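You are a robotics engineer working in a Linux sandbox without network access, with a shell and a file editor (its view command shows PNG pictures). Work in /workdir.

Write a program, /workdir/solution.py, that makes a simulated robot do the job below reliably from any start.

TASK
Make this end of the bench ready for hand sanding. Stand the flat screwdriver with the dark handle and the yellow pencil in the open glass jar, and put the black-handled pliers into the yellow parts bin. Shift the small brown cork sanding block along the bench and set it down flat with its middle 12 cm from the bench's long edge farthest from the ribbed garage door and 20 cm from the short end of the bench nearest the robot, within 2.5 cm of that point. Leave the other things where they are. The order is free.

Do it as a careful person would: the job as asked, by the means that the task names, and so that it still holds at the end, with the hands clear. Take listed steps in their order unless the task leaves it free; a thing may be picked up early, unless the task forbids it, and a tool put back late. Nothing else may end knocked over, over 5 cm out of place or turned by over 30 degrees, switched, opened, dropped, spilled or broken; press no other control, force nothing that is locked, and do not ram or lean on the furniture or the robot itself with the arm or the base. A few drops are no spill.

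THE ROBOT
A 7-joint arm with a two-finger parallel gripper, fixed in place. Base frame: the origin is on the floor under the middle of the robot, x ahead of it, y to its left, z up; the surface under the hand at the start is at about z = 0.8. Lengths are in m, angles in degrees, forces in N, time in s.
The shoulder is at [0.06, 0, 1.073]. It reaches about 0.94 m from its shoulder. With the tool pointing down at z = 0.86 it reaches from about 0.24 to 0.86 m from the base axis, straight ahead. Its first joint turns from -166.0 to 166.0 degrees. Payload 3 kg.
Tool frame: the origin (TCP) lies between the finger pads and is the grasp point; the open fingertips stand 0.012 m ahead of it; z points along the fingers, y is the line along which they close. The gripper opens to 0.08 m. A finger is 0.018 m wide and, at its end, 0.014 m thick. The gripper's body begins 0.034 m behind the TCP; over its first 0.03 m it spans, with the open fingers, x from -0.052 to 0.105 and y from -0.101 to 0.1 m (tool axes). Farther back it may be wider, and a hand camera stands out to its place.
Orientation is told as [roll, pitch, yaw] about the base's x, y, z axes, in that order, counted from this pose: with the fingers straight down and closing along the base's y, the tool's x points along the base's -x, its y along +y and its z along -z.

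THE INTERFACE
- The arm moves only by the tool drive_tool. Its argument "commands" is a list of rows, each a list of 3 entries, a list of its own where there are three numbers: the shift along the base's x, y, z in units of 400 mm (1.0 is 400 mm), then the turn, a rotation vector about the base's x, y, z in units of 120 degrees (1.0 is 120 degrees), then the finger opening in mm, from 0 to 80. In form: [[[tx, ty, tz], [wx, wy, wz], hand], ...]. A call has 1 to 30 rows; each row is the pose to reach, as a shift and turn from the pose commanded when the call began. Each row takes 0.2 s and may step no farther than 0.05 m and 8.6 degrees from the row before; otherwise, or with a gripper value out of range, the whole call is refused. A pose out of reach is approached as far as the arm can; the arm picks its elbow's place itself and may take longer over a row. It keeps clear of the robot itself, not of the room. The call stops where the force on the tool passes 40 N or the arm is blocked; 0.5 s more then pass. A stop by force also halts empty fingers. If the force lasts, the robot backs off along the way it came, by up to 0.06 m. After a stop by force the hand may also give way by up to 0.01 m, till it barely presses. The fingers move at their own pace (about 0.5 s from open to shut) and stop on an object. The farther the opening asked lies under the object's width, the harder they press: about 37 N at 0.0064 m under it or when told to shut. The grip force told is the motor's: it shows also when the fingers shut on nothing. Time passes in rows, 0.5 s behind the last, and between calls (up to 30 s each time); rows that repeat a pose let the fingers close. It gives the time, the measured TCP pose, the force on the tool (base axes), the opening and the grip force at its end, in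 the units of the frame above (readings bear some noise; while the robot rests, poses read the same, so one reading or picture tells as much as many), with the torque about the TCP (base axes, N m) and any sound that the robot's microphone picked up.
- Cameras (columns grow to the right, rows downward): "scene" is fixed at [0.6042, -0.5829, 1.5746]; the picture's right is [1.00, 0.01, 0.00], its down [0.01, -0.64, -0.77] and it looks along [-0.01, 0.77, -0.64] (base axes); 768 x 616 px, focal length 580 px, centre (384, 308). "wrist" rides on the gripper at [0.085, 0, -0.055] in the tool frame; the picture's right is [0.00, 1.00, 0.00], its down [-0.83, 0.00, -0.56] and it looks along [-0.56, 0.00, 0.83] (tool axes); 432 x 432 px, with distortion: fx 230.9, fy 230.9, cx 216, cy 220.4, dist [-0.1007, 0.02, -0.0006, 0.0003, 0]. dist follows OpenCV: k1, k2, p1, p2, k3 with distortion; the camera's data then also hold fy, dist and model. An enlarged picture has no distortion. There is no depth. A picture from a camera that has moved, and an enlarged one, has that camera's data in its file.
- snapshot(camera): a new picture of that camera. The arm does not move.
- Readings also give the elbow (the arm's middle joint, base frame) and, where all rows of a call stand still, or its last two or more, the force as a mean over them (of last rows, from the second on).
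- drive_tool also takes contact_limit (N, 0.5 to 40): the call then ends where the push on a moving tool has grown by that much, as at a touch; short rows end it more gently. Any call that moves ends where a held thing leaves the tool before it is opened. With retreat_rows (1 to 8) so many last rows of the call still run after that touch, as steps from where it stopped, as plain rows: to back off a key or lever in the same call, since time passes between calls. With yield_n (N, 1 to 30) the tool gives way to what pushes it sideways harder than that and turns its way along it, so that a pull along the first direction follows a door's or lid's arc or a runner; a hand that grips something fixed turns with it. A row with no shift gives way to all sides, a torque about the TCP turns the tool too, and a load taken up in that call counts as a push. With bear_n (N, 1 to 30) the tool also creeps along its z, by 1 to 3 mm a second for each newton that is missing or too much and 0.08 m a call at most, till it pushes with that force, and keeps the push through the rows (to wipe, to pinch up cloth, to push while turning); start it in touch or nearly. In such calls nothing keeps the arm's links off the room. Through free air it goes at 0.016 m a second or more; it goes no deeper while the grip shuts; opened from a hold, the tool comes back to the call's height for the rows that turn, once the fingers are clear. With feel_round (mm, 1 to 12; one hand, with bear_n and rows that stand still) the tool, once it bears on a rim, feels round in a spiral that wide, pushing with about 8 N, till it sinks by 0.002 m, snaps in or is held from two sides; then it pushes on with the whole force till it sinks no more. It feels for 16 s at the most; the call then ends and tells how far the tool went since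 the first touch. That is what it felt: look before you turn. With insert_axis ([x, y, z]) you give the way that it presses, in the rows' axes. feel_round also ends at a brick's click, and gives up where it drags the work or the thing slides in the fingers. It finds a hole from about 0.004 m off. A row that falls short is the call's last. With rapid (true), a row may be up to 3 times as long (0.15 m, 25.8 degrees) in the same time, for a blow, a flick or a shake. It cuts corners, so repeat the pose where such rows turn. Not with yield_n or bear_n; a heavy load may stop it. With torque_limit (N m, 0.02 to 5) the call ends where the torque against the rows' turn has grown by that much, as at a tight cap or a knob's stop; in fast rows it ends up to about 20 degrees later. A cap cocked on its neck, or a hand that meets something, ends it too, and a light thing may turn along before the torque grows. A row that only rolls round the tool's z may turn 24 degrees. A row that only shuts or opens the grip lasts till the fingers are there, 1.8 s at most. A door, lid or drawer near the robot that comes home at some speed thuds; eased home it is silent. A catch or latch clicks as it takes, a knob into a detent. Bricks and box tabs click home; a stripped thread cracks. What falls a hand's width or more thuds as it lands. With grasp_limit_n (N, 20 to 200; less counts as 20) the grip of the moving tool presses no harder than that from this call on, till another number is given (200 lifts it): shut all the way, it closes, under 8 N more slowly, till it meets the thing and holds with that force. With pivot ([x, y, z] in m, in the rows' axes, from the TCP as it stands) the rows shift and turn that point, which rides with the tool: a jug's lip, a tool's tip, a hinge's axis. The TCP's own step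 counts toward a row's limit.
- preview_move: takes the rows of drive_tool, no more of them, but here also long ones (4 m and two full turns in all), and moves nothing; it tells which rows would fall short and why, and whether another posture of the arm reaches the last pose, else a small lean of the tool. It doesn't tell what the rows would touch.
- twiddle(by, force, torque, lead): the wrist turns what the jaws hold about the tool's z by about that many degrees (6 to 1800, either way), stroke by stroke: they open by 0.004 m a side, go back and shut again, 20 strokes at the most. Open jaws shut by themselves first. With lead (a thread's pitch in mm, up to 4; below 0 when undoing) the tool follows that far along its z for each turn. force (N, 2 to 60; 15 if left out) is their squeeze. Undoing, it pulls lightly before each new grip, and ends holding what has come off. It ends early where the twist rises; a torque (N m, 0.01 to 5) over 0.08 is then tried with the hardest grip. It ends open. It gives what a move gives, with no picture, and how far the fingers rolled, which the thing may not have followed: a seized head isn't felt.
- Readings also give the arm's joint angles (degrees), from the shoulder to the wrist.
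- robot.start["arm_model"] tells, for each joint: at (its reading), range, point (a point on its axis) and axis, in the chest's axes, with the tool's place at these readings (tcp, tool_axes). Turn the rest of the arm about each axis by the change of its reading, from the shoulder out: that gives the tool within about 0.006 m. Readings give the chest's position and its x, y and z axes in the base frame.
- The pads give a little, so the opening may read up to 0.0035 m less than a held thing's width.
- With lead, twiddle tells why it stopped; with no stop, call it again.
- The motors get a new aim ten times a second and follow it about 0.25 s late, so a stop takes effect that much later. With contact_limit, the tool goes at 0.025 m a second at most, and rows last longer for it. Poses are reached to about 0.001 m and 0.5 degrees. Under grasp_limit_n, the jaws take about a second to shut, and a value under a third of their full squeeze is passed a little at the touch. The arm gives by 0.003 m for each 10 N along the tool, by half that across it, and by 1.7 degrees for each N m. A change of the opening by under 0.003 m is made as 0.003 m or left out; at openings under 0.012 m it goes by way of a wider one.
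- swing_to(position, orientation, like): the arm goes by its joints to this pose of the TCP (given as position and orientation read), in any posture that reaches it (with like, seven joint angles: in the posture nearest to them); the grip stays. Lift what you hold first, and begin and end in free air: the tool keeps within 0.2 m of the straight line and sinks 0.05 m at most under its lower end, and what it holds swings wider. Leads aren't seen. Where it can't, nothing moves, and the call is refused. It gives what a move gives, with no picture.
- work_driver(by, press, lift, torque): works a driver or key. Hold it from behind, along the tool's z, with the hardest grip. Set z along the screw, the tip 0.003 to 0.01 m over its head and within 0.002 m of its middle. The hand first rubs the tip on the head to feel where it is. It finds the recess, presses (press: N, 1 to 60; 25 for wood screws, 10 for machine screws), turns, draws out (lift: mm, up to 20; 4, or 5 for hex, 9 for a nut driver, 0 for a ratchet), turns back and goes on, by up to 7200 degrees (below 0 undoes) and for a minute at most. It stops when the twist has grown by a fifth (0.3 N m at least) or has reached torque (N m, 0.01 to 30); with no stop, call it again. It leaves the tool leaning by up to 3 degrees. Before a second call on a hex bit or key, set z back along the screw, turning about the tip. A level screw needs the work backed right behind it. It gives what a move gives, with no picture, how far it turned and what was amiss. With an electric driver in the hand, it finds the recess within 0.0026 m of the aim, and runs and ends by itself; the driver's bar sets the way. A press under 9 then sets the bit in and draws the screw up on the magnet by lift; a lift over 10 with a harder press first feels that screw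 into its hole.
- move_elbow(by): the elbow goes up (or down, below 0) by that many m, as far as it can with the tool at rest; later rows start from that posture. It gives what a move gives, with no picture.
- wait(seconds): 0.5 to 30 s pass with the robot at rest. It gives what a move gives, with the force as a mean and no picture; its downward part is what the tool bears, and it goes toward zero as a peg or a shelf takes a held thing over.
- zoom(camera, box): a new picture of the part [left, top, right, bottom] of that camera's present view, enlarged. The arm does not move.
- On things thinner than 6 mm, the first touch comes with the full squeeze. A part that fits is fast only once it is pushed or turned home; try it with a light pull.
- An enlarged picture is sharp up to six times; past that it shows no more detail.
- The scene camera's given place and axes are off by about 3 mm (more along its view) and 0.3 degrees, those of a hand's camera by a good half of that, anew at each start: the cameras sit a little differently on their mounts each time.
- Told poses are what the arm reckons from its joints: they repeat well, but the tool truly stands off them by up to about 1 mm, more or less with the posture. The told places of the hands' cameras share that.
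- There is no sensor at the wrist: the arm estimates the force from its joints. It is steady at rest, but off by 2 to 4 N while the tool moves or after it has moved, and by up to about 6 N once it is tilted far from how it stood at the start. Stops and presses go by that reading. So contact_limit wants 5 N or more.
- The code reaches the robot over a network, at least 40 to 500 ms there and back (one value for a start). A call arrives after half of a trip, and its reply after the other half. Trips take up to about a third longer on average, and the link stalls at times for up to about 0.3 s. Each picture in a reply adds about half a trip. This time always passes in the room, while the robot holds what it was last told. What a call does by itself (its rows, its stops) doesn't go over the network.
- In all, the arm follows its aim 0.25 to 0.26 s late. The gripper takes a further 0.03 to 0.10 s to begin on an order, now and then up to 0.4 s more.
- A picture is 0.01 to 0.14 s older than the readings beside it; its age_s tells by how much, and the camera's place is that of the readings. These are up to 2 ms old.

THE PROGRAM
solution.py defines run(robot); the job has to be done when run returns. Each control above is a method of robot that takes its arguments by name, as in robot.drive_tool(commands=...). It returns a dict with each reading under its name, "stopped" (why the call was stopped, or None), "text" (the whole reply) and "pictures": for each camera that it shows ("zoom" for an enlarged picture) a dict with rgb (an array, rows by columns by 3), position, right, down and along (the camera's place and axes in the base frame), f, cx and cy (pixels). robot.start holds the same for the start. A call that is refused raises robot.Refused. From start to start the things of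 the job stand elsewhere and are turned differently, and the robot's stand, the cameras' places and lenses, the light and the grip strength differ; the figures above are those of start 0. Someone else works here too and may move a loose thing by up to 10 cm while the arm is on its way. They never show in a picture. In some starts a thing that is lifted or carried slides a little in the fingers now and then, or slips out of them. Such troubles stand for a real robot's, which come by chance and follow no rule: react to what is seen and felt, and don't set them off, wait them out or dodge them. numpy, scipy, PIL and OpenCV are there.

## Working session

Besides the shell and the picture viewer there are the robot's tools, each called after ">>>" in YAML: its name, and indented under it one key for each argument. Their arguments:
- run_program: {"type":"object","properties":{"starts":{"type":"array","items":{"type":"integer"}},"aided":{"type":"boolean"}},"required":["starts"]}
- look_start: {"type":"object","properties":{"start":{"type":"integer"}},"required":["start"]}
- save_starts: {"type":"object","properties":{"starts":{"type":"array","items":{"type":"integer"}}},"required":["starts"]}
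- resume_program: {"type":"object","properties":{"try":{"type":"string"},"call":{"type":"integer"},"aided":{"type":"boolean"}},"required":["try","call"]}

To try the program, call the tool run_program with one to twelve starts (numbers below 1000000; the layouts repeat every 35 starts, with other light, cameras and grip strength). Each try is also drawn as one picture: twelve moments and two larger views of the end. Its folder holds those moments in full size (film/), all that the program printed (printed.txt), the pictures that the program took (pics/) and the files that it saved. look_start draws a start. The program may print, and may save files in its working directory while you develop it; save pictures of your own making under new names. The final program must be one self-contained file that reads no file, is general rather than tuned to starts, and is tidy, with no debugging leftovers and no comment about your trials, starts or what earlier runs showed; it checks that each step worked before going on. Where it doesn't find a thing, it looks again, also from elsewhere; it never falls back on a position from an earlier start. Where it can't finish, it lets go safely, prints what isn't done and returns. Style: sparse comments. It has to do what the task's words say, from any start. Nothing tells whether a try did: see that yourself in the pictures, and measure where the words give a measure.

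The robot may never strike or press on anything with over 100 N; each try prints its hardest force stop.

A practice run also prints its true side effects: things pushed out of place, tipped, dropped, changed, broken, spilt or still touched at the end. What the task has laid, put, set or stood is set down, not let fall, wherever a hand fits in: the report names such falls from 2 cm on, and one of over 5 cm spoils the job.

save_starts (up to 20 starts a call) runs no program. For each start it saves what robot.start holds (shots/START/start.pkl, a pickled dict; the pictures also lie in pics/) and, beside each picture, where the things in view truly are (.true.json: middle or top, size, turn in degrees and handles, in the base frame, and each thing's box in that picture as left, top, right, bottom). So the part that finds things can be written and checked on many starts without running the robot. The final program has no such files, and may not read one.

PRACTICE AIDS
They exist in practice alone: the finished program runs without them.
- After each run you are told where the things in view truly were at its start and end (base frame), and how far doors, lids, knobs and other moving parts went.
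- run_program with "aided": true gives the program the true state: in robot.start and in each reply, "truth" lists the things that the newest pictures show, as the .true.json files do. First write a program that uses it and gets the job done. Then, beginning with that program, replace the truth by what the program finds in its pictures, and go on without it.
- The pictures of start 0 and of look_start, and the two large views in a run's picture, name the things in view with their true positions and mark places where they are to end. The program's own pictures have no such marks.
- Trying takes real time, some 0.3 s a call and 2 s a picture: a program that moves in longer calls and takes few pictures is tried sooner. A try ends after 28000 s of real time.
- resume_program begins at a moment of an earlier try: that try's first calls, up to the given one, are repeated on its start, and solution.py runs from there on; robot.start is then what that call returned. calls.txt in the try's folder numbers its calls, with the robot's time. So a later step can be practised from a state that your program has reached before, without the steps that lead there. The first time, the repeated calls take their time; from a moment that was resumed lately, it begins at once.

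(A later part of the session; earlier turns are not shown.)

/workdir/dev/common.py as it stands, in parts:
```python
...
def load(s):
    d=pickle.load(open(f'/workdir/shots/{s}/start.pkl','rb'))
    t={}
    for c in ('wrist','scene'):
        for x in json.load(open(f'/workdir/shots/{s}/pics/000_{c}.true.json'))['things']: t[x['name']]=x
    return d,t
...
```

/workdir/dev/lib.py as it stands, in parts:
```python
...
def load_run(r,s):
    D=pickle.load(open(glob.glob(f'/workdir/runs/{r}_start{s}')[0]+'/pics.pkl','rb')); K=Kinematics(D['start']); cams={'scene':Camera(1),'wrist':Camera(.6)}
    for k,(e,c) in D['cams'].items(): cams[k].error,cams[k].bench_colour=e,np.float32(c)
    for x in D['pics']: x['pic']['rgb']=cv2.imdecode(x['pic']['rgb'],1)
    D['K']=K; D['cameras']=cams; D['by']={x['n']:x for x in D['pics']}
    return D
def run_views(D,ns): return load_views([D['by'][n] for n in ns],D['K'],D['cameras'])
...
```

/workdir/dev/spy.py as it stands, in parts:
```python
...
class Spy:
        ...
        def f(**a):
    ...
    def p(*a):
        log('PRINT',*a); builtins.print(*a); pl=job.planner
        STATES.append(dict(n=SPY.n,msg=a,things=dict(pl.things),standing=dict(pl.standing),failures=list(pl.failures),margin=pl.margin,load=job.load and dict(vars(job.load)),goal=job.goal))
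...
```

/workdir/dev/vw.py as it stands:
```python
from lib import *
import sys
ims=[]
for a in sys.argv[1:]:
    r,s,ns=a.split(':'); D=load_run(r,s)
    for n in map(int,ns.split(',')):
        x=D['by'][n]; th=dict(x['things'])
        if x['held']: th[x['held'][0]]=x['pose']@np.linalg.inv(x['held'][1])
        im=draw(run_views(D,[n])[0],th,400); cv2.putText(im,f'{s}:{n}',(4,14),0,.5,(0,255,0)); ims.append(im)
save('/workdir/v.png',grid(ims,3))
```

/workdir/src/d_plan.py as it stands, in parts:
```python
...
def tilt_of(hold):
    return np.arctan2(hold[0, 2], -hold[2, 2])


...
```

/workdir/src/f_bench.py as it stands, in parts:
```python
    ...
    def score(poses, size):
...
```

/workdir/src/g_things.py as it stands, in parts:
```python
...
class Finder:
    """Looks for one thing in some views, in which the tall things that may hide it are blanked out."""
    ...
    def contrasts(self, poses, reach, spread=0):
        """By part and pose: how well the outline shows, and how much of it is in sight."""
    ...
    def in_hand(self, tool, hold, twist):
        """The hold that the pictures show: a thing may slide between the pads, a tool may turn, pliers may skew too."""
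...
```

View /workdir/runs/079_start246/film.png

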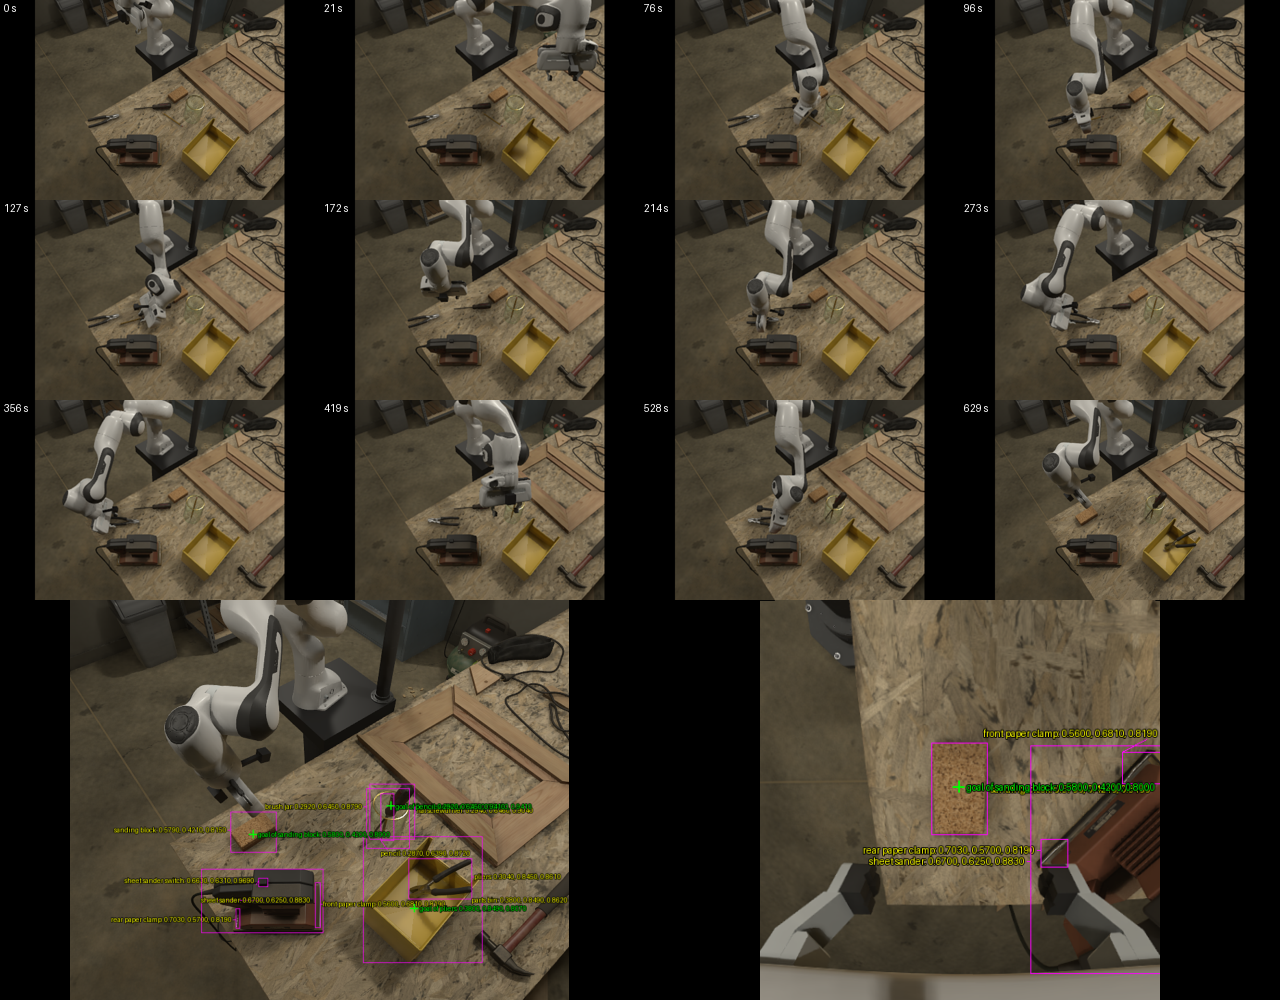

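```bash
cd /workdir; cat src/g_things.py; cd dev; python vw.py 079:253:59,60,63,64,68,69
```

```text
# ---------------------------------------------------------------- finding things

class Tubes:
    """A part made of balls (x, y, z, radius) that are strung along axes."""

    def __init__(self, cue, balls, axes=(1.0, 0, 0), ends=(), weight=1.0):
        self.cue, self.weight, self.ends = cue, weight, ends
        self.points, self.radii = balls[:, :3], balls[:, 3:]
        self.axes = np.broadcast_to(axes, self.points.shape)
        self.halo = max(0.005, 0.5 * self.radii.mean())

    def edges(self, poses, eye, reach):
        """Points just inside and just outside the outline seen from the eye, by pose and side."""
        centres = apply(poses, self.points)[:, None]
        axes = (self.axes @ np.swapaxes(poses[:, :3, :3], 1, 2))[:, None]
        across = np.cross(axes, unit(centres - eye))
        end_on = np.linalg.norm(across, axis=-1, keepdims=True) < 0.35
        across = np.where(end_on, np.nan, unit(across)) * np.array([1, -1])[:, None, None]
        inside = [centres + np.maximum(self.radii - reach, 0) * across]
        outside = [centres + (self.radii + reach) * across]
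        for end in self.ends:
            way = (reach + 0.002) * np.array([np.sign(end), 0, 0])
            tips = np.tile(self.points[np.abs(self.points[:, 0] - end) < 0.0021], (2, 2, 1))
            inside.append(apply(poses[:, None], tips - way))
            outside.append(apply(poses[:, None], tips + way))
        return np.concatenate(inside, 2), np.concatenate(outside, 2)

    def distance(self, x, y):
        return np.min([np.hypot(x - p[0], y - p[1]) - r for p, r in zip(self.points, self.radii)], axis=0)


class Hull:
    """A convex part, given by its corners."""

    def __init__(self, cue, points, weight=1.0):
        self.cue, self.points, self.weight, self.halo = cue, points, weight, 0.014

    def edges(self, poses, eye, reach):
        eye = apply(np.linalg.inv(poses[0]), eye[None])[0]
        rays = self.points - eye
        ahead = unit(rays.mean(0))
        right = unit(np.cross(ahead, [0.3, 0.9, 0.1]))
        seen = rays @ np.array([right, np.cross(ahead, right)]).T / np.maximum(rays @ ahead, 1e-3)[:, None]
        outline = self.points[cv2.convexHull(seen.astype(np.float32), returnPoints=False)[:, 0]]
        inside, outside = [], []
        for a, b in zip(outline, np.roll(outline, 1, 0)):
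            count = int(np.linalg.norm(b - a) / 0.005) + 1
            line = a + (np.arange(count)[:, None] + 0.5) / count * (b - a)
            across = unit(np.cross(b - a, a - eye))
            across *= reach * np.sign(across @ (a - self.points.mean(0)))
            inside.append(line - across)
            outside.append(line + across)
        return apply(poses, np.vstack(inside))[:, None], apply(poses, np.vstack(outside))[:, None]

    def distance(self, x, y):
        planes = spatial.ConvexHull(self.points[:, :2]).equations
        return np.max([a * x + b * y + c for a, b, c in planes], axis=0)


def corners(*levels):
    return np.array([(x, y, z) for z, x0, x1, y0, y1 in levels for x in (x0, x1) for y in (y0, y1)])


def section(tool, low, high):
    return np.insert(tool.balls[(tool.balls[:, 0] >= low) & (tool.balls[:, 0] <= high)], 2, 0, axis=1)


def pliers_parts(spread):
    head = corners((0, 0.032, 0.072, -0.0125, 0.0125), (0.004, 0.032, 0.086, -0.006, 0.006))
    return [Tubes("dark", gaping(section(PLIERS, -1, 0.012), spread), ends=(-0.0865,)),
            Hull("steel", gaping(head, spread), 0.5)]


PARTS = {
    "bin": [Hull("plastic", corners((0, -0.111, 0.111, -0.068, 0.068), (BIN_HEIGHT, -0.116, 0.116, -0.075, 0.075)))],
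    "sander": [Hull("rust", corners((0.02, -0.058, 0.118, -0.055, 0.055), (0.046, -0.05, 0.116, -0.055, 0.055))),
               Hull("grey", corners((0.133, -0.014, 0.114, -0.03, 0.03), (0.164, -0.013, 0.11, -0.031, 0.031))),
               Hull("grey", corners((0.134, -0.105, -0.03, -0.015, 0.015), (0.161, -0.079, -0.02, -0.015, 0.015)),
                    weight=0.5)],
    "jar": [Tubes("gold", np.c_[0.0435 * circle(48) + 0.1417 * UP, np.full(48, 0.0015)], np.cross(UP, circle(48))),
            Hull("glass", np.vstack([0.047 * circle(24) + z * UP for z in (0.004, 0.13)]))],
    "block": [Hull("cork", corners(*[(z, -0.0545, 0.0545, -0.0315, 0.0315) for z in (0, 0.027)]))],
    "screwdriver": [Tubes("dark", section(SCREWDRIVER, -1, 0), ends=(-0.1075,)),
                    Tubes("dark", section(SCREWDRIVER, 0.01, 0.1))],
    "pliers": pliers_parts(0),
    "pencil": [Tubes("pencil", section(PENCIL, -0.059, 0.058), ends=(-0.0575, 0.057))],
}
HIDING = {"bin": [1.04 * PARTS["bin"][0].points], "block": [1.06 * PARTS["block"][0].points],
          "sander": [corners((0, *box[:4]), (box[4], *box[:4])) for box in SANDER_BOXES[:4]]}
SYMMETRIC = ("pencil", "block", "bin")
CONVINCING = {"bin": 0.35, "sander": 0.18, "jar": 0.17, "block": 0.3,
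              "screwdriver": 0.29, "pliers": 0.29, "pencil": 0.5}
SEEN_INSIDE = {"pencil": 0.45, "screwdriver": 0.22, "pliers": 0.012}


class Finder:
    """Looks for one thing in some views, in which the tall things that may hide it are blanked out."""

    def __init__(self, name, views, others):
        self.name, self.views, self.parts = name, views, PARTS[name]
        self.weights = np.array([part.weight for part in self.parts])
        solids = [apply(pose, solid) for other, pose in others.items() if other != name
                  for solid in HIDING.get(other, ())]
        cues = {part.cue for part in self.parts} | ({"rust", "steel"} if name == "pencil" else set())
        self.layers = [{cue: view.cue(cue, solids) for cue in cues} for view in views]

    def contrasts(self, poses, reach, spread=0):
        """By part and pose: how well the outline shows, and how much of it is in sight."""
        parts = pliers_parts(spread) if spread else self.parts
        totals, amounts = np.zeros((2, len(parts), len(poses)))
        for view, layer in zip(self.views, self.layers):
            sharp = view.sharpness(poses[0, :3, 3])
            for k, part in enumerate(parts):
                inside, outside = (view.sample(layer[part.cue], points)
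                                   for points in part.edges(poses, view.pose[:3, 3], reach + 0.0006 / sharp))
                steps = np.clip(inside - outside, -0.5, 1)
                step = 0.7 * steps.min(1) + 0.3 * steps.max(1)
                totals[k] += sharp * np.nansum(step, 1) / step.shape[1]
                amounts[k] += sharp * np.isfinite(step).mean(1)
        return totals / (amounts + 0.15), amounts

    def score(self, poses, size, spread=0):
        return self.weights @ self.contrasts(poses, 0.0008 * size, spread)[0] / self.weights.sum()

    def likeness(self, pose):
        means = self.contrasts(pose[None], 0.002, self.spread(pose))[0][:, 0]
        likeness = np.average(means, weights=self.weights) / 2 + means.min() / 2
        if self.name in TOOLS:  # unlike the edge of something long, a tool does not go on past its ends
            likeness -= 0.6 * self.contrasts(pose @ shift([-0.125, 0.125]), 0.002)[0][0].max(initial=0.15) - 0.09
        return likeness

    def spread(self, pose):
        """The angle by which the thing lies open."""
        if self.name != "pliers":
            return 0
        return max(SPREADS, key=lambda spread: self.score(pose[None], 2, spread)[0] - 0.02 * (spread > 0))

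    def best_part(self, pose):
        return self.contrasts(pose[None], 0.002)[0].max()

    def in_sight(self, pose):
        return self.contrasts(pose[None], 0.002)[1].min()

    def fit(self, pose):
        """The best pose on the bench near a guess, and its likeness."""
        rounds = {"bin": (20, 10), "sander": (20, 10), "block": (9,)}.get(self.name, ()) + (4, 2, 1, 0.5)
        pose = polish(self.score, pose, slide, (0.001, 0.001, 0.01 * (self.name != "jar")), rounds)
        if self.name == "pencil":
            pose = max((pose, pose @ turn("z", np.pi)), key=self.eraser)
        if self.name == "pliers" and 0.1 < self.likeness(pose) < 0.55:
            pose = max([pose] + [self.fit_open(pose, spread) for spread in SPREADS[1:]], key=self.likeness)
        return pose, self.likeness(pose)

    def fit_open(self, pose, spread):
        """The best pose of pliers that lie open by an angle, from one that fits their head and one handle."""
        score = functools.partial(self.score, spread=spread)
        guesses = pose @ shift(PLIERS_HINGE) @ turn("z", span(-0.6, 0.6, 0.03)) @ shift(-PLIERS_HINGE)
        return polish(score, guesses[np.argmax(score(guesses, 3))], slide, (0.001, 0.001, 0.01), (3, 1))

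    def eraser(self, pose):
        rubber, ferrule = (apply(pose, shift(span(*xs, 0.001))[:, :3, 3])
                           for xs in ((-0.073, -0.067), (-0.066, -0.059)))
        return sum(np.nansum(view.sample(layer["rust"], rubber)) + np.nansum(view.sample(layer["steel"], ferrule))
                   for view, layer in zip(self.views, self.layers))

    def top_view(self, part, grid):
        height = (resting(self.name)[2, 3] + part.points[:, 2].mean()) * UP
        total, amount = np.zeros((2,) + grid.points.shape[:2], np.float32)
        for view, layer in zip(self.views, self.layers):
            value = view.sample(masked_blur(layer[part.cue], 1), grid.points + height)
            if part.cue == "dark":
                value = np.clip(value - masked_blur(value, 0.03 / grid.cell), 0, 0.4)
            weight = np.isfinite(value) * view.sharpness(grid.points)
            total += np.nan_to_num(value) * weight
            amount += weight
        return (total / (amount + 0.05)) ** (4 if self.name == "bin" else 1)

    def candidates(self, grid, count):
        """The poses on a grid in the bench frame at which the top view is most like the thing."""
        half = int(0.14 / grid.cell)
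        x, y = np.meshgrid(*[np.arange(-half, half + 1) * grid.cell] * 2)
        matches = []
        for part in self.parts:
            image, distance = self.top_view(part, grid), part.distance(x, y)
            inside, halo = distance < 0.0005, (distance > 0.002) & (distance < 0.002 + part.halo)
            for side in (halo & (y > 0), halo & (y < 0)) if part.cue == "dark" else (halo,):
                matches.append((image, (inside / inside.sum() - side / side.sum()).astype(np.float32)))
        on_bench = (grid.xs > 0.012) & (np.abs(grid.ys[:, None]) < BENCH_WIDTH / 2 - 0.012)
        around = np.ones((2 * int(0.015 / grid.cell) + 1,) * 2, np.uint8)
        peaks = []
        for angle in np.arange(0, 1 if self.name == "jar" else 180 if self.name in SYMMETRIC else 360, 4.0):
            spin = cv2.getRotationMatrix2D((half, half), -angle, 1)
            each = [cv2.filter2D(image, -1, cv2.warpAffine(kernel, spin, kernel.shape), borderType=cv2.BORDER_CONSTANT)
                    for image, kernel in matches]
            score = np.where(on_bench, np.mean(each, 0) + np.min(each, 0), np.float32(-9))
            r, c = np.nonzero(on_bench & (score == cv2.dilate(score, around)))
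            peaks += sorted(zip(score[r, c], grid.xs[c], grid.ys[r], [angle] * len(r)))[-count:]
        peaks = np.array(sorted(peaks, reverse=True)).reshape(-1, 4)
        for _ in range(count):
            if len(peaks):
                _, x, y, angle = peaks[0]
                yield grid.pose @ shift(x, y) @ turn("z", np.radians(angle)) @ resting(self.name)
                near = np.abs(peaks[:, 1:3] - (x, y)).max(1) < 0.03
                peaks = peaks[~near | (np.abs((peaks[:, 3] - angle + 180) % 360 - 180) > 40)]

    def search(self, bench, middle=(0.4, 0.0), reach=0.5, count=4):
        """The best pose in a square of the bench, and its likeness."""
        xs, ys = np.add.outer(middle, (-reach, reach))
        grid = Grid(bench, xs, ys, 0.002 if self.name in TOOLS or self.name == "jar" else 0.004)
        best = (None, -np.inf)
        for k, guess in enumerate(self.candidates(grid, 3 * count)):
            if k >= count and best[1] > 1.4 * CONVINCING[self.name]:
                break
            best = max(best, self.fit(guess), key=lambda found: found[1])
        return best

    def track(self, bench, known):
        """The best pose near a known one, or farther off if someone has moved the thing."""
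        pose, likeness = self.fit(known)
        if likeness < 1.7 * CONVINCING[self.name]:
            far, far_likeness = self.search(bench, (np.linalg.inv(bench) @ known)[:2, 3], 0.22, 2)
            if far_likeness > likeness + 0.08 and apart(far, known)[0] < 0.16:
                pose, likeness = far, far_likeness
        if self.name == "jar":
            pose = flat(*pose[:2, 3], heading(known))
        elif self.name in ("block", "bin") and pose[:3, 0] @ known[:3, 0] < 0:
            pose = pose @ turn("z", np.pi)
        return pose, likeness

    def in_hand(self, tool, hold, twist):
        """The hold that the pictures show: a thing may slide between the pads, a tool may turn, pliers may skew too."""
        pads, known = tool @ shift(z=PAD_Z), tool @ np.linalg.inv(hold)
        turns, swings = self.name in TOOLS, self.name == "pliers"

        def moves(pose, offsets):
            along = shift(*(offsets[:, :1] * pose[:3, 0] + offsets[:, 1:2] * pose[:3, 2]).T)
            skew = shift(*pads_of(hold)) @ turn("z", offsets[:, 3]) @ shift(*-pads_of(hold))
            return pads @ turn("y", offsets[:, 2]) @ np.linalg.inv(pads) @ along @ pose @ skew

        def score(poses, size):
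            slid = np.linalg.norm((np.linalg.inv(poses) @ pads)[:, :3, 3] - pads_of(hold), axis=1)
            turned = (poses[:, :3, 0] - known[:3, 0]) @ tool[:3, :3] * [not swings, 1, not swings]
            seen = np.max([self.score(poses @ turn("x", roll), size) for roll in {0, -twist, twist}], 0)
            return seen - 5 * slid - 0.6 * np.linalg.norm(turned, axis=1)

        slides = span(-0.016, 0.016, 0.004)
        angles, skews = np.radians(span(-100, 100, 2) if turns else [0]), np.radians([0, -5, 5] if swings else [0])
        guesses = moves(known, np.hstack([combos([0, -0.01, 0.01], [0], angles, skews),
                                          combos(slides, slides, [0], [0])]).T)
        fits = np.array([polish(score, guess, moves, (0.001, 0.0007, 0.008 * turns, 0.008 * swings), (3, 1.5, 0.7))
                         for guess in (known, guesses[np.argmax(score(guesses, 4))])])
        before, after = score(known[None], 2)[0], score(fits, 2)
        best = fits[np.argmax(after)]
        sight = self.contrasts(np.array([known, best]), 0.002)[1][0].min()  # the palm may hide all but the handle
        if after.max() > max(0.12 if twist else 0.2, before + 0.08, before / 0.8) and sight > 0.3:
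            return np.linalg.inv(best) @ tool
        return hold

    def in_jar(self, jar):
        """The likeliest pose of the tool leaning in the jar, and how plainly the views show it."""
        bearing, lean, foot, side = combos(np.radians(np.arange(0, 360, 8)), np.radians([10, 17, 23, 30]),
                                           (-0.04, -0.025), (-0.02, 0, 0.02))
        poses = (jar @ turn("z", bearing) @ shift(foot, side, JAR_FLOOR) @ turn("y", np.pi / 2 + lean)
                 @ shift(-TOOLS[self.name].reach))

        def moves(pose, offsets):
            return (pose @ shift(0, offsets[:, 0], offsets[:, 1]) @ turn("y", offsets[:, 2]) @ turn("z", offsets[:, 3]))

        def plainness(pose):
            handle = self.contrasts(pose[None], 0.002)[0][0, 0]  # seen end on, it hides the shaft
            return max(self.likeness(pose) * (self.in_sight(pose) > 0.5), handle - 0.25)

        fits = [polish(self.score, pose, moves, (0.001, 0.001, 0.015, 0.015), (4, 2, 1))
                for pose in poses[np.argsort(self.score(poses, 5))[-3:]]]
        return max(((pose, plainness(pose)) for pose in fits), key=lambda found: found[1])

    def dark_share(self, pose):
        """The share of the bin's inside that something dark covers; what shows through its low end is left out."""
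        rim = Grid(pose @ shift(z=BIN_HEIGHT), (-0.1, 0.1), (-0.06, 0.06), 0.002).points
        shares = [0.0]
        for view, layer in zip(self.views, self.layers):
            rays = rim - view.pose[:3, 3]
            lower = apply(np.linalg.inv(pose), rim + rays * (BIN_LIP - BIN_HEIGHT) / rays[..., 2:])
            plastic = np.where(np.abs(lower[..., 0]) < 0.095, view.sample(layer["plastic"], rim), np.nan)
            if view.distortion is not None and (plastic > 0.7).mean() > 0.15:
                light = view.sample(view.light, rim)
                dark = (plastic < 0.3) & (light < np.median(light[plastic > 0.7]) - 0.3)
                shares.append(dark.sum() / np.isfinite(plastic).sum())
        return max(shares)
```

View /workdir/v.png

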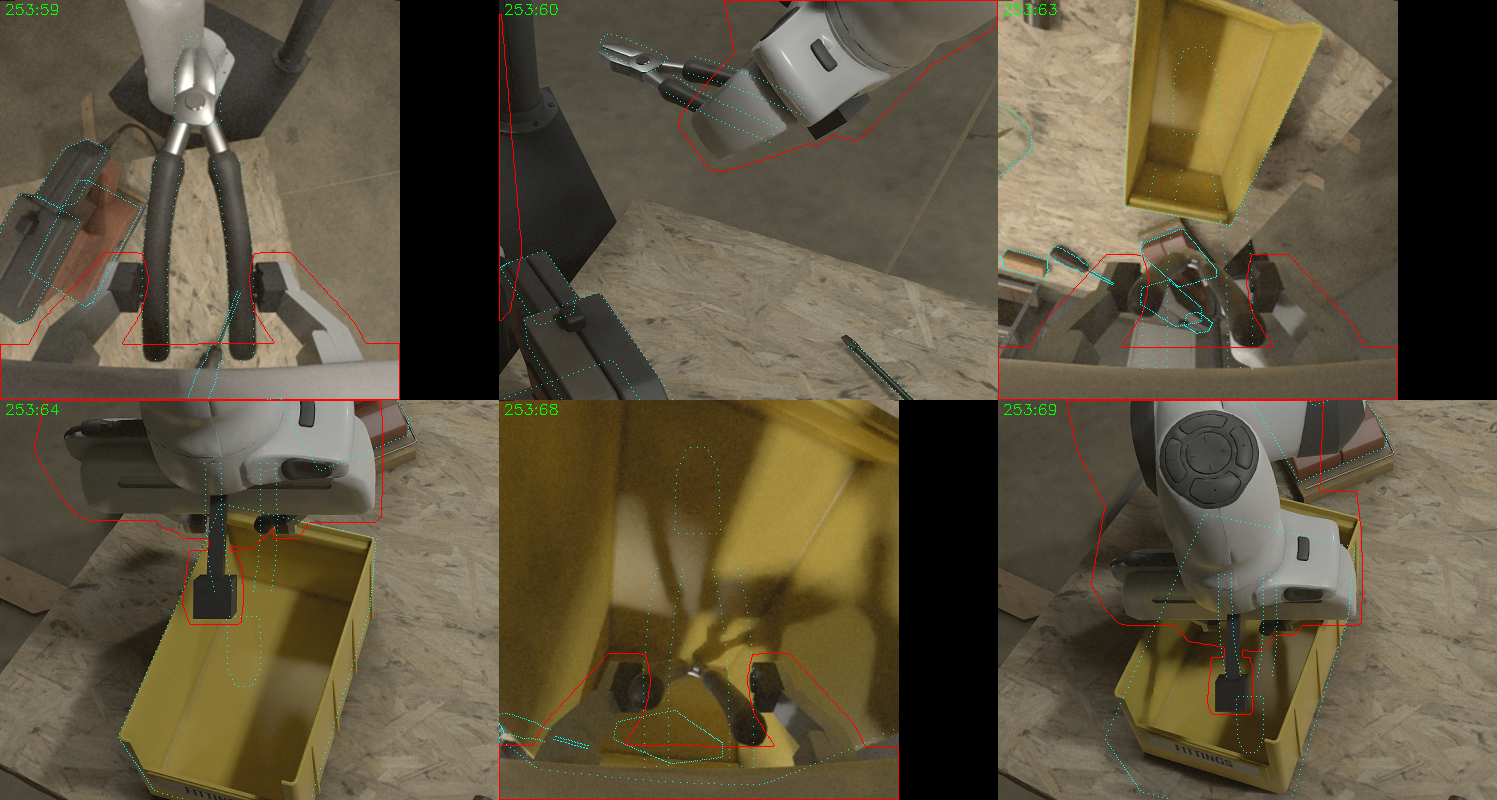

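```bash
cd /workdir/dev; cat lib.py; cat t_ih2.py; ls -la ../runs/*/pics.pkl | awk '{print $9}' | sed 's/.*runs\///; s/_start.*//' | uniq -c | tr '\n' ' '; nproc; free -g | head -2
```

```text
import glob,os
from common import *
for f in sorted(glob.glob('/workdir/src/[a-y]_*.py')): exec(compile(open(f).read(),f,'exec'))
def truth_things(t,bench_=None):
    th={}
    def F(k,dy=0): return flat(*t[k]['centre'][:2],np.radians(t[k]['yaw']+dy))
    if 'pencil' in t: th['pencil']=F('pencil',-90)@PENCIL.resting
    if 'flat screwdriver' in t: th['screwdriver']=F('flat screwdriver')@SCREWDRIVER.resting
    if 'pliers' in t: th['pliers']=F('pliers')@shift(0,0.007)@PLIERS.resting
    if 'sanding block' in t: th['block']=F('sanding block')
    if 'brush jar' in t: th['jar']=F('brush jar')
    if 'parts bin' in t: th['bin']=F('parts bin',-90)
    if 'sheet sander' in t: th['sander']=F('sheet sander')
    elif bench_ is not None:
        c,u,v,a=bench_; th['sander']=flat(*(c+.1095*u+.3247*v),np.radians(a+142))
    return th
def true_bench(t):
    c,u,v,a=bench(t); return flat(*(c+.42*v),np.arctan2(u[1],u[0]))
def survey_dirs(): return sorted(glob.glob('/workdir/runs/00[89]_start*'),key=lambda d:int(d.split('start')[1]))
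def load_views(L,K,cams):
    views=[]
    for l in L:
        v=View(l['pic'],cams[l['cam']]); sol=[apply(l['pose'],p) for p in fingers(l['opening'])+[PALM]]
        if l['cam']=='scene': sol+=K.solids(l['q'])+[apply(l['pose'],p) for p in FITTINGS]
        v.hide(sol); views.append(v)
    return views
def load_survey(d):
    D=pickle.load(open(d+'/survey.pkl','rb')); K=Kinematics(D['start']); cams={'scene':Camera(1),'wrist':Camera(.6)}
    s=int(d.split('start')[1]); t=load(s%35)[1]
    return s,load_views(D['log'],K,cams),t,cams
def load_cal(d):
    s,V,t,cams=load_survey(d); b,cs=pickle.load(open(d+'/cal.pkl','rb'))
    for c,(e,col) in zip(cams.values(),cs): c.error,c.bench_colour=e,np.float32(col)
    return s,V,t,b
def overlay(v,name,pose,size=280,cue=None,draw=True):
    eye=apply(np.linalg.inv(pose),v.pose[None,:3,3])[0]
    P=[v.project(apply(pose,sum(p.edges(eye,1e-5)).reshape(-1,3)/2)) for p in PARTS[name]]
    A=np.vstack(P)
    if not np.isfinite(A).all(): return None
    c=(A.min(0)+A.max(0))/2; h=(A.max(0)-A.min(0)).max()*.62
    if (c<0).any() or (c>v.size).any(): return None
    k=size/2/h; M=np.array([[k,0,size/2-k*(c[0]-.5)],[0,k,size/2-k*(c[1]-.5)]])
    src=(255*np.clip(v.rgb/200,0,1)**.7).astype(np.uint8) if cue is None else np.dstack([np.nan_to_num(v.cue(cue)*255).clip(0,255).astype(np.uint8)]*3)
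    im=cv2.warpAffine(src,M,(size,size),flags=cv2.INTER_LINEAR)
    for p,col in zip(P,[(0,255,255),(255,0,255),(0,255,0)]):
        if draw:
            for x in (p-c)*k+size/2: cv2.circle(im,(int(round(x[0])),int(round(x[1]))),1,col,-1)
    return im
def load_run(r,s):
    D=pickle.load(open(glob.glob(f'/workdir/runs/{r}_start{s}')[0]+'/pics.pkl','rb')); K=Kinematics(D['start']); cams={'scene':Camera(1),'wrist':Camera(.6)}
    for k,(e,c) in D['cams'].items(): cams[k].error,cams[k].bench_colour=e,np.float32(c)
    for x in D['pics']: x['pic']['rgb']=cv2.imdecode(x['pic']['rgb'],1)
    D['K']=K; D['cameras']=cams; D['by']={x['n']:x for x in D['pics']}
    return D
def run_views(D,ns): return load_views([D['by'][n] for n in ns],D['K'],D['cameras'])
def draw(v,things,h=420,cue=None):
    im=(255*np.clip(v.rgb/220,0,1)**.7).astype(np.uint8) if cue is None else np.dstack([np.nan_to_num(v.cue(cue)*200+40).clip(0,255).astype(np.uint8)]*3)
    k=h/im.shape[0]; im=cv2.resize(im,None,fx=k,fy=k,interpolation=cv2.INTER_AREA); m=cv2.resize(np.isnan(v.light).astype(np.uint8),im.shape[1::-1],interpolation=cv2.INTER_NEAREST)
    cv2.drawContours(im,cv2.findContours(m,cv2.RETR_LIST,cv2.CHAIN_APPROX_NONE)[0],-1,(255,0,0),1)
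    for n,p in things.items():
        for part in PARTS[n.split()[0]]:
            P=v.project(sum(part.edges(p[None],v.pose[:3,3],1e-5)).reshape(-1,3)/2)*k
            for x in P[np.isfinite(P).all(1)].clip(-9,5000): cv2.circle(im,(int(x[0]),int(x[1])),0,(0,255,255) if ' ' not in n else (255,0,255),-1)
    return im
def file_pic(path):
    p=json.load(open(path+'.json')); p=dict(p.get('camera',p)) if isinstance(p.get('camera'),dict) else p
    p['rgb']=cv2.imread(path+'.png')[...,::-1]; return p
def first_tours(part=None):
    """(tag, views of the start and first tour, true bench)"""
    jobs=[('s',d) for d in survey_dirs()]+[('r',d) for d in sorted(glob.glob('/workdir/runs/01[1-9]_start*')+glob.glob('/workdir/runs/0[2-9]*_start*')) if os.path.exists(d+'/pics.pkl')]
    for kind,d in (jobs if part is None else jobs[part::2]):
        s=int(d.split('start')[1]); tb=true_bench(load(s%35)[1])
        if kind=='s': V=load_survey(d)[1]
        else:
            D=load_run(d.split('/')[-1][:3],s); P=[x for x in D['pics'] if not x['things']]
            if not P: continue
            cams={'scene':Camera(1),'wrist':Camera(.6)}
            if P[0]['cam']!='scene': P=[dict(P[0],cam='scene',pic=file_pic(d+'/pics/000_scene'))]+P
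            V=load_views(P[:10],D['K'],cams)
        yield d.split('/')[-1].replace('_start',':'),V,tb
from lib import *
import sys,time
New=Finder; G=dict(globals()); exec(open('/tmp/g_old.py').read(),G); Old=G['Finder']
ds=sorted(glob.glob('/workdir/runs/01[3-9]_start*')+glob.glob('/workdir/runs/02[0-9]_start*'))[int(sys.argv[1])::2]; N=0; T=0
for d in ds:
    if not os.path.exists(d+'/pics.pkl'): continue
    r,s=d.split('/')[-1].split('_start'); D=load_run(r,s)
    for x in D['pics']:
        if x['cam']!='wrist' or not x['held'] or x['held'][0]!='pliers' or x['n']+1 not in D['by']: continue
        V=run_views(D,[x['n'],x['n']+1]); tool,hold=x['pose'],x['held'][1]; t0=time.time(); f=New('pliers',V,{}); a=f.in_hand(tool,hold); T+=time.time()-t0; b=Old('pliers',V,{}).in_hand(tool,hold); N+=1
        P=[tool@np.linalg.inv(h) for h in (hold,b,a)]; nose=[(p@shift(PLIERS.reach))[:3,3] for p in P]
        if np.linalg.norm(nose[1]-nose[2])>.004:
            t=x['truth'].get('pliers')
            print(f"{r}:{s}:{x['n']}",'low' if tool[2,3]<1 else 'up ',*['| %3.0f %3.0f x%3.0f s%.2f'%(np.degrees(tilt_of(h)-tilt_of(hold)),np.degrees(np.arcsin(h[0,1])),1000*pads_of(h)[0],f.score(p[None],2)[0])+(' e%s'%((np.linalg.inv(p)@np.r_[t['centre'],1])[:3]*1000).round().astype(int) if t else '') for h,p in zip((hold,b,a),P)],flush=True)
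print(N,T/N)
      1 010       2 011       3 012       7 013       1 014       6 017       1 022       6 023       2 026       1 027       8 028       2 029       1 032       5 034       1 035       1 055       1 056       3 068       2 069       2 075       5 076      12 079 2
               total        used        free      shared  buff/cache   available
Mem:               3           0           2           0           0           3
```

```bash
cd /workdir/dev; cat > t_blind.py <<'E'
from lib import *
import sys,time
ds=[d for d in sorted(glob.glob('/workdir/runs/0[2-9]*_start*')) if os.path.exists(d+'/pics.pkl')][int(sys.argv[1])::2]
out=[]
for d in ds:
    r,s=d.split('/')[-1].split('_start')
    try: D=load_run(r,s)
    except Exception as e: continue
    for x in D['pics']:
        if x['cam']!='wrist' or not x['held'] or x['held'][0]=='block' or x['n']+1 not in D['by']: continue
        name=x['held'][0]
        V=run_views(D,[x['n'],x['n']+1]); tool,hold=x['pose'],x['held'][1]; f=Finder(name,V,{})
        h=f.in_hand(tool,hold,0.0); p=tool@np.linalg.inv(h)
        m,a=f.contrasts(p[None],0.0016)
        t=x['truth'].get({'screwdriver':'flat screwdriver'}.get(name,name))
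        e=np.linalg.norm(p[:3,3]-t['centre']) if t else -1
        out.append((name,f"{r}:{s}:{x['n']}",tool[2,3],f.score(p[None],2)[0],m[:,0],a[:,0],e,np.degrees(tilt_of(h)-tilt_of(hold))))
pickle.dump(out,open(f'/tmp/blind{sys.argv[1]}.pkl','wb'))
E
(timeout 560 python t_blind.py 0 & timeout 560 python t_blind.py 1; wait); python - <<'E'
import pickle,numpy as np
o=sum([pickle.load(open(f'/tmp/blind{k}.pkl','rb')) for k in (0,1)],[])
for n in ('pliers','pencil','screwdriver'):
    L=sorted([x for x in o if x[0]==n],key=lambda x:x[3]); print(n,len(L))
    for x in L[:14]: print('  ',x[1],'z%.2f s%.2f'%(x[2],x[3]),x[4].round(2),x[5].round(2),'e%.0f'%(1000*x[6]),'d%.0f'%x[7])
    print('  big errors'); 
    for x in sorted(L,key=lambda x:-x[6])[:8]: print('  ',x[1],'z%.2f s%.2f'%(x[2],x[3]),x[4].round(2),x[5].round(2),'e%.0f'%(1000*x[6]),'d%.0f'%x[7])
E
```

```text
pliers 197
   079:253:68 z0.90 s-0.06 [-0.09  0.  ] [0.79 2.11] e77 d0
   022:97:63 z1.05 s-0.02 [-0.16  0.27] [0.71 0.95] e8 d0
   079:253:63 z1.09 s-0.02 [-0.02  0.  ] [0.86 2.25] e75 d0
   055:179:2 z1.10 s0.01 [0.01 0.01] [1.61 2.4 ] e101 d0
   056:179:2 z1.10 s0.01 [ 0.02 -0.  ] [1.61 2.4 ] e101 d0
   076:242:101 z0.91 s0.02 [ 0.03 -0.01] [0.17 2.4 ] e-1000 d0
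   055:179:5 z1.10 s0.02 [0.02 0.01] [1.61 2.4 ] e102 d0
   076:242:94 z1.10 s0.04 [-0.02  0.14] [0.17 2.4 ] e-1000 d0
   055:179:12 z1.14 s0.05 [0.04 0.07] [0.36 2.4 ] e12 d0
   032:137:100 z0.91 s0.07 [ 0.13 -0.06] [0.15 1.2 ] e10 d0
   034:160:100 z0.91 s0.07 [0.1 0. ] [0.21 2.07] e10 d0
   034:160:92 z1.10 s0.08 [0.03 0.17] [0.09 1.2 ] e8 d0
   076:242:91 z1.10 s0.08 [0.08 0.09] [0.09 1.2 ] e-1000 d0
   079:257:63 z1.08 s0.09 [0.11 0.04] [0.26 1.2 ] e8 d0
  big errors
   055:179:5 z1.10 s0.02 [0.02 0.01] [1.61 2.4 ] e102 d0
   055:179:2 z1.10 s0.01 [0.01 0.01] [1.61 2.4 ] e101 d0
   056:179:2 z1.10 s0.01 [ 0.02 -0.  ] [1.61 2.4 ] e101 d0
   079:253:68 z0.90 s-0.06 [-0.09  0.  ] [0.79 2.11] e77 d0
   079:253:63 z1.09 s-0.02 [-0.02  0.  ] [0.86 2.25] e75 d0
   079:249:164 z0.90 s0.41 [0.62 0.  ] [0.69 1.2 ] e13 d0
   056:179:7 z1.14 s0.37 [0.55 0.03] [0.81 2.4 ] e12 d-2
   055:179:12 z1.14 s0.05 [0.04 0.07] [0.36 2.4 ] e12 d0
pencil 192
   034:145:35 z1.00 s0.04 [0.04] [0.99] e2 d0
   034:145:44 z0.95 s0.31 [0.31] [1.66] e3 d0
   023:106:29 z0.99 s0.35 [0.35] [1.06] e-1000 d0
   034:145:38 z1.11 s0.39 [0.39] [1.73] e2 d0
   028:124:38 z0.95 s0.41 [0.41] [1.16] e-1000 d0
   023:110:36 z0.95 s0.45 [0.45] [1.02] e-1000 d0
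   079:253:38 z0.95 s0.45 [0.45] [0.99] e2 d0
   079:254:62 z1.11 s0.48 [0.48] [2.01] e2 d0
   034:170:48 z1.11 s0.48 [0.48] [1.2] e1 d0
   079:246:34 z0.99 s0.48 [0.48] [1.2] e1 d0
   079:252:38 z0.95 s0.50 [0.5] [1.84] e2 d0
   079:246:64 z1.11 s0.51 [0.51] [1.24] e2 d0
   069:198:32 z0.99 s0.51 [0.51] [0.95] e1 d0
   027:115:61 z1.11 s0.52 [0.52] [1.76] e2 d0
  big errors
   079:255:32 z0.99 s0.68 [0.68] [0.95] e6 d0
   079:255:29 z0.99 s0.68 [0.68] [0.95] e5 d0
   075:229:31 z1.00 s0.62 [0.62] [1.62] e5 d0
   079:249:121 z1.12 s0.64 [0.64] [1.13] e4 d0
   079:248:32 z0.99 s0.63 [0.63] [0.99] e4 d0
   079:249:127 z0.94 s0.60 [0.6] [1.13] e4 d0
   075:229:38 z1.11 s0.79 [0.79] [1.94] e4 d0
   029:117:60 z1.12 s0.79 [0.79] [1.34] e3 d0
screwdriver 154
   026:103:124 z0.99 s-0.01 [ 0.02 -0.04] [0.08 0.26] e6 d0
   055:179:97 z1.00 s-0.01 [-0.01  0.  ] [0.08 0.  ] e2 d0
   034:170:110 z1.00 s-0.00 [-0.01  0.  ] [0.08 0.  ] e2 d0
   022:97:122 z0.99 s-0.00 [-0.01  0.  ] [0.08 0.  ] e2 d0
   079:250:98 z1.00 s-0.00 [-0.01  0.  ] [0.08 0.  ] e2 d0
   056:179:95 z1.00 s-0.00 [-0.  0.] [0.08 0.  ] e2 d0
   035:146:127 z1.00 s-0.00 [-0.  0.] [0.08 0.  ] e1 d0
   026:113:89 z1.16 s-0.00 [-0.  0.] [0.08 0.  ] e1 d0
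   023:113:95 z0.98 s0.00 [0. 0.] [0.08 0.  ] e-1000 d0
   026:113:93 z0.99 s0.00 [0. 0.] [0.08 0.  ] e2 d0
   023:113:91 z1.16 s0.00 [0. 0.] [0.08 0.  ] e-1000 d0
   079:257:102 z0.99 s0.00 [0.01 0.  ] [0.08 0.  ] e3 d0
   079:257:96 z1.16 s0.00 [0.01 0.  ] [0.08 0.  ] e3 d0
   034:145:99 z1.00 s0.01 [0.01 0.  ] [0.08 0.  ] e3 d0
  big errors
   075:231:104 z1.00 s0.50 [0.57 0.42] [0.66 0.63] e10 d0
   079:246:223 z0.99 s0.37 [0.21 0.54] [0.66 0.26] e9 d0
   079:246:215 z1.16 s0.27 [0.23 0.31] [0.79 0.26] e9 d-0
   026:103:120 z1.16 s0.03 [-0.03  0.1 ] [0.21 0.78] e6 d0
   032:137:122 z1.00 s0.60 [0.43 0.76] [1.28 0.63] e6 d0
   026:103:124 z0.99 s-0.01 [ 0.02 -0.04] [0.08 0.26] e6 d0
   034:151:139 z1.15 s0.57 [0.4  0.74] [0.62 0.99] e6 d0
   034:151:136 z1.00 s0.54 [0.77 0.31] [0.62 0.99] e6 d-2
```

```bash
cd /workdir; ls runs/079_start246 runs/076_start240; cat runs/079_start246/printed.txt | head; cd dev; python sum.py 023 028 030 047 068 069 075 076 2>/dev/null | grep -o "T:pli[^C]*C" | grep -o "{[^}]*}" | awk '{a=$5; b=$NF; sub("}","",b); sub("->","",a); print}' | python3 -c "
import sys,re
L=[]
for l in sys.stdin:
    m=re.findall(r'\] (-?\d+)',l)
    if len(m)==2: L.append(abs((int(m[1])-int(m[0])+180)%360-180))
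print(sorted(L))"
```

```text
runs/076_start240:
calls.txt
film.png
log.txt
printed.txt
solution.py

runs/079_start246:
calls.txt
film
film.png
log.txt
pics
pics.pkl
printed.txt
solution.py
pliers: found no way into the bin with this hold
pliers: found no way into the bin with this hold
[0, 0, 1, 1, 1, 1, 1, 1, 2, 2, 3, 3, 3, 3, 3, 4, 4, 5, 5, 5, 5, 6, 7, 7, 7, 7, 8, 9, 9, 11, 51]
```

```bash
cd /workdir/dev; cat midhold.py; cat slipstat2.py; python slipstat2.py 2>&1 | tail -40
```

```text
import sys
from lib import *
part=int(sys.argv[1])
for s in range(part,35,2):
    st,t=load(s)[:2]; K=Kinematics(st); pl=Planner(K); pl.bench=true_bench(t); pl.things.update(truth_things(t,bench(t)))
    for n in('pencil','screwdriver'): pl.things.pop(n,None)
    o=[]
    for x in(-.066,-.05,-.04,-.025):
        H=holds('pliers',[x],[0,15,30,42]); r=[pl.into_bin(h,0,False) for h in H]; k=int(np.argmin([a[0] for a in r]))
        z=(r[k][1][-1]@np.linalg.inv(H[k]))[2,3]-.812 if np.isfinite(r[k][0]) else np.nan
        o.append(f'{r[k][0]:5.1f} z{100*z:.1f} n{sum(np.isfinite(a[0]) for a in r)}')
    print(s,'r%.2f'%np.linalg.norm(pl.things['bin'][:2,3]-[.06,0]),' | '.join(o),flush=True)
import glob,re,collections,numpy as np
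rows=[]
for d in sorted(glob.glob('/workdir/runs/0[1-9]*_start*')):
    try: T=open(d+'/log.txt').read()
    except: continue
    r=int(d.split('/')[-1][:3]); s=int(d.split('start')[1])
    if r<17 or not T.startswith('== survey') or '== DROP' in T: continue
    seq=[]
    for seg in re.split(r'(?m)^== take ',T)[1:]:
        if not seg.startswith('pliers'): continue
        seg=re.split(r'(?m)^== (?:confirm|survey)',seg)[0]
        pose=None; st=None; slip=sag=False; t0=None
        for l in seg.split('\n'):
            m=re.match(r'\s+see pliers \[(.*?)\] (-?\d+)',l)
            if m and st is None: pose=np.array(m[1].split(),float),np.radians(float(m[2]))
            m=re.match(r'(\d+) drive ([\d.]+) \[(.*?)\].* op ([\d.]+)',l)
            if m:
                p=np.array(eval(m[3])); op=float(m[4])
                if st is None and pose and p[2]<.83 and .01<op<.062:
                    st=(p-pose[0])[:2]@[np.cos(pose[1]),np.sin(pose[1])]; w=op; t0=float(m[2])
                elif st is not None and op<.003 and not slip: slip=f'!z{p[2]:.2f}t{float(m[2])-t0:.0f}'
            m=re.search(r'hold \w+ \[(.*?)\] (-?\d+) -> \[(.*?)\] (-?\d+)',l)
            if m and abs((int(m[2])-int(m[4])+180)%360-180)>12: sag=abs((int(m[2])-int(m[4])+180)%360-180)
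        if st is not None: seq.append((round(st*1000),w,slip or '',f'~{sag}' if sag else ''))
    rows.append((s,r,seq))
for lo,hi in((-100,-52),(-52,-28),(-28,0),(0,30),(30,90)):
    X=[x for _,_,q in rows for x in q if lo<=x[0]<hi]; print(lo,hi,len(X),'slip',sum(bool(x[2]) for x in X),'sag only',sum(bool(x[3]) and not x[2] for x in X))
for s,r,q in sorted(rows):
    if any(x[2] or x[3] for x in q): print(s,r,'  '.join(f'{x[0]}/{x[1]*1000:.0f}{x[3]}{x[2]}' for x in q))
-100 -52 121 slip 19 sag only 12
-52 -28 13 slip 0 sag only 1
-28 0 26 slip 2 sag only 1
0 30 18 slip 4 sag only 0
30 90 19 slip 4 sag only 5
100 17 -68/54~15
102 17 -15/53~39  -67/54
103 17 -74/54~51
103 26 -73/54!z0.98t3  -72/54~56
111 27 52/24!z1.08t4  52/24!z0.96t3  51/23  -65/54
113 23 -70/54~51
113 26 -69/54~36
121 28 -70/56~77  -72/54
121 29 -70/56~76  -66/54
124 28 -70/54!z0.83t2  -70/54
127 28 -68/54!z0.84t2  -70/54
134 32 -14/52!z1.05t8  -17/53  -69/54!z0.90t3  -68/54
134 46 53/24~14  -69/54
135 32 -70/54!z0.93t4
146 34 52/24!z0.85t4  52/24!z0.88t3  -16/52!z1.03t4
146 35 49/24~18  -66/54
146 45 51/24~55  -68/54
151 34 -69/54~21
153 34 -67/55!z1.10t13  -66/54
159 41 52/24~15  -68/54
169 34 -16/52  -71/54~37
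174 34 -66/55!z0.99t11  -67/55!z0.99t8  -14/53  -65/55
179 54 -68/54!z1.09t11  50/24~68  15/48  -55/54~20
219 72 10/48  8/47!z0.90t2  -68/54  -68/55  -70/54
219 73 11/48!z0.83t3  11/48!z0.83t1  11/48  -69/54
235 76 12/48!z0.83t4  10/48  -67/54
240 76 -68/54!z0.83t5  -68/54!z0.83t4  -67/54!z0.83t2  -68/54
246 76 11/48  -59/54!z0.83t3  -67/54~85!z0.95t40  12/48  -67/54~89!z0.95t43  -69/54!z0.83t4  -66/54~94!z1.14t20  -71/54~34  -67/54~32  -68/54!z1.15t9
246 79 10/48  -43/55~31  -52/55  -49/55
253 79 -54/55!z1.09t33
```

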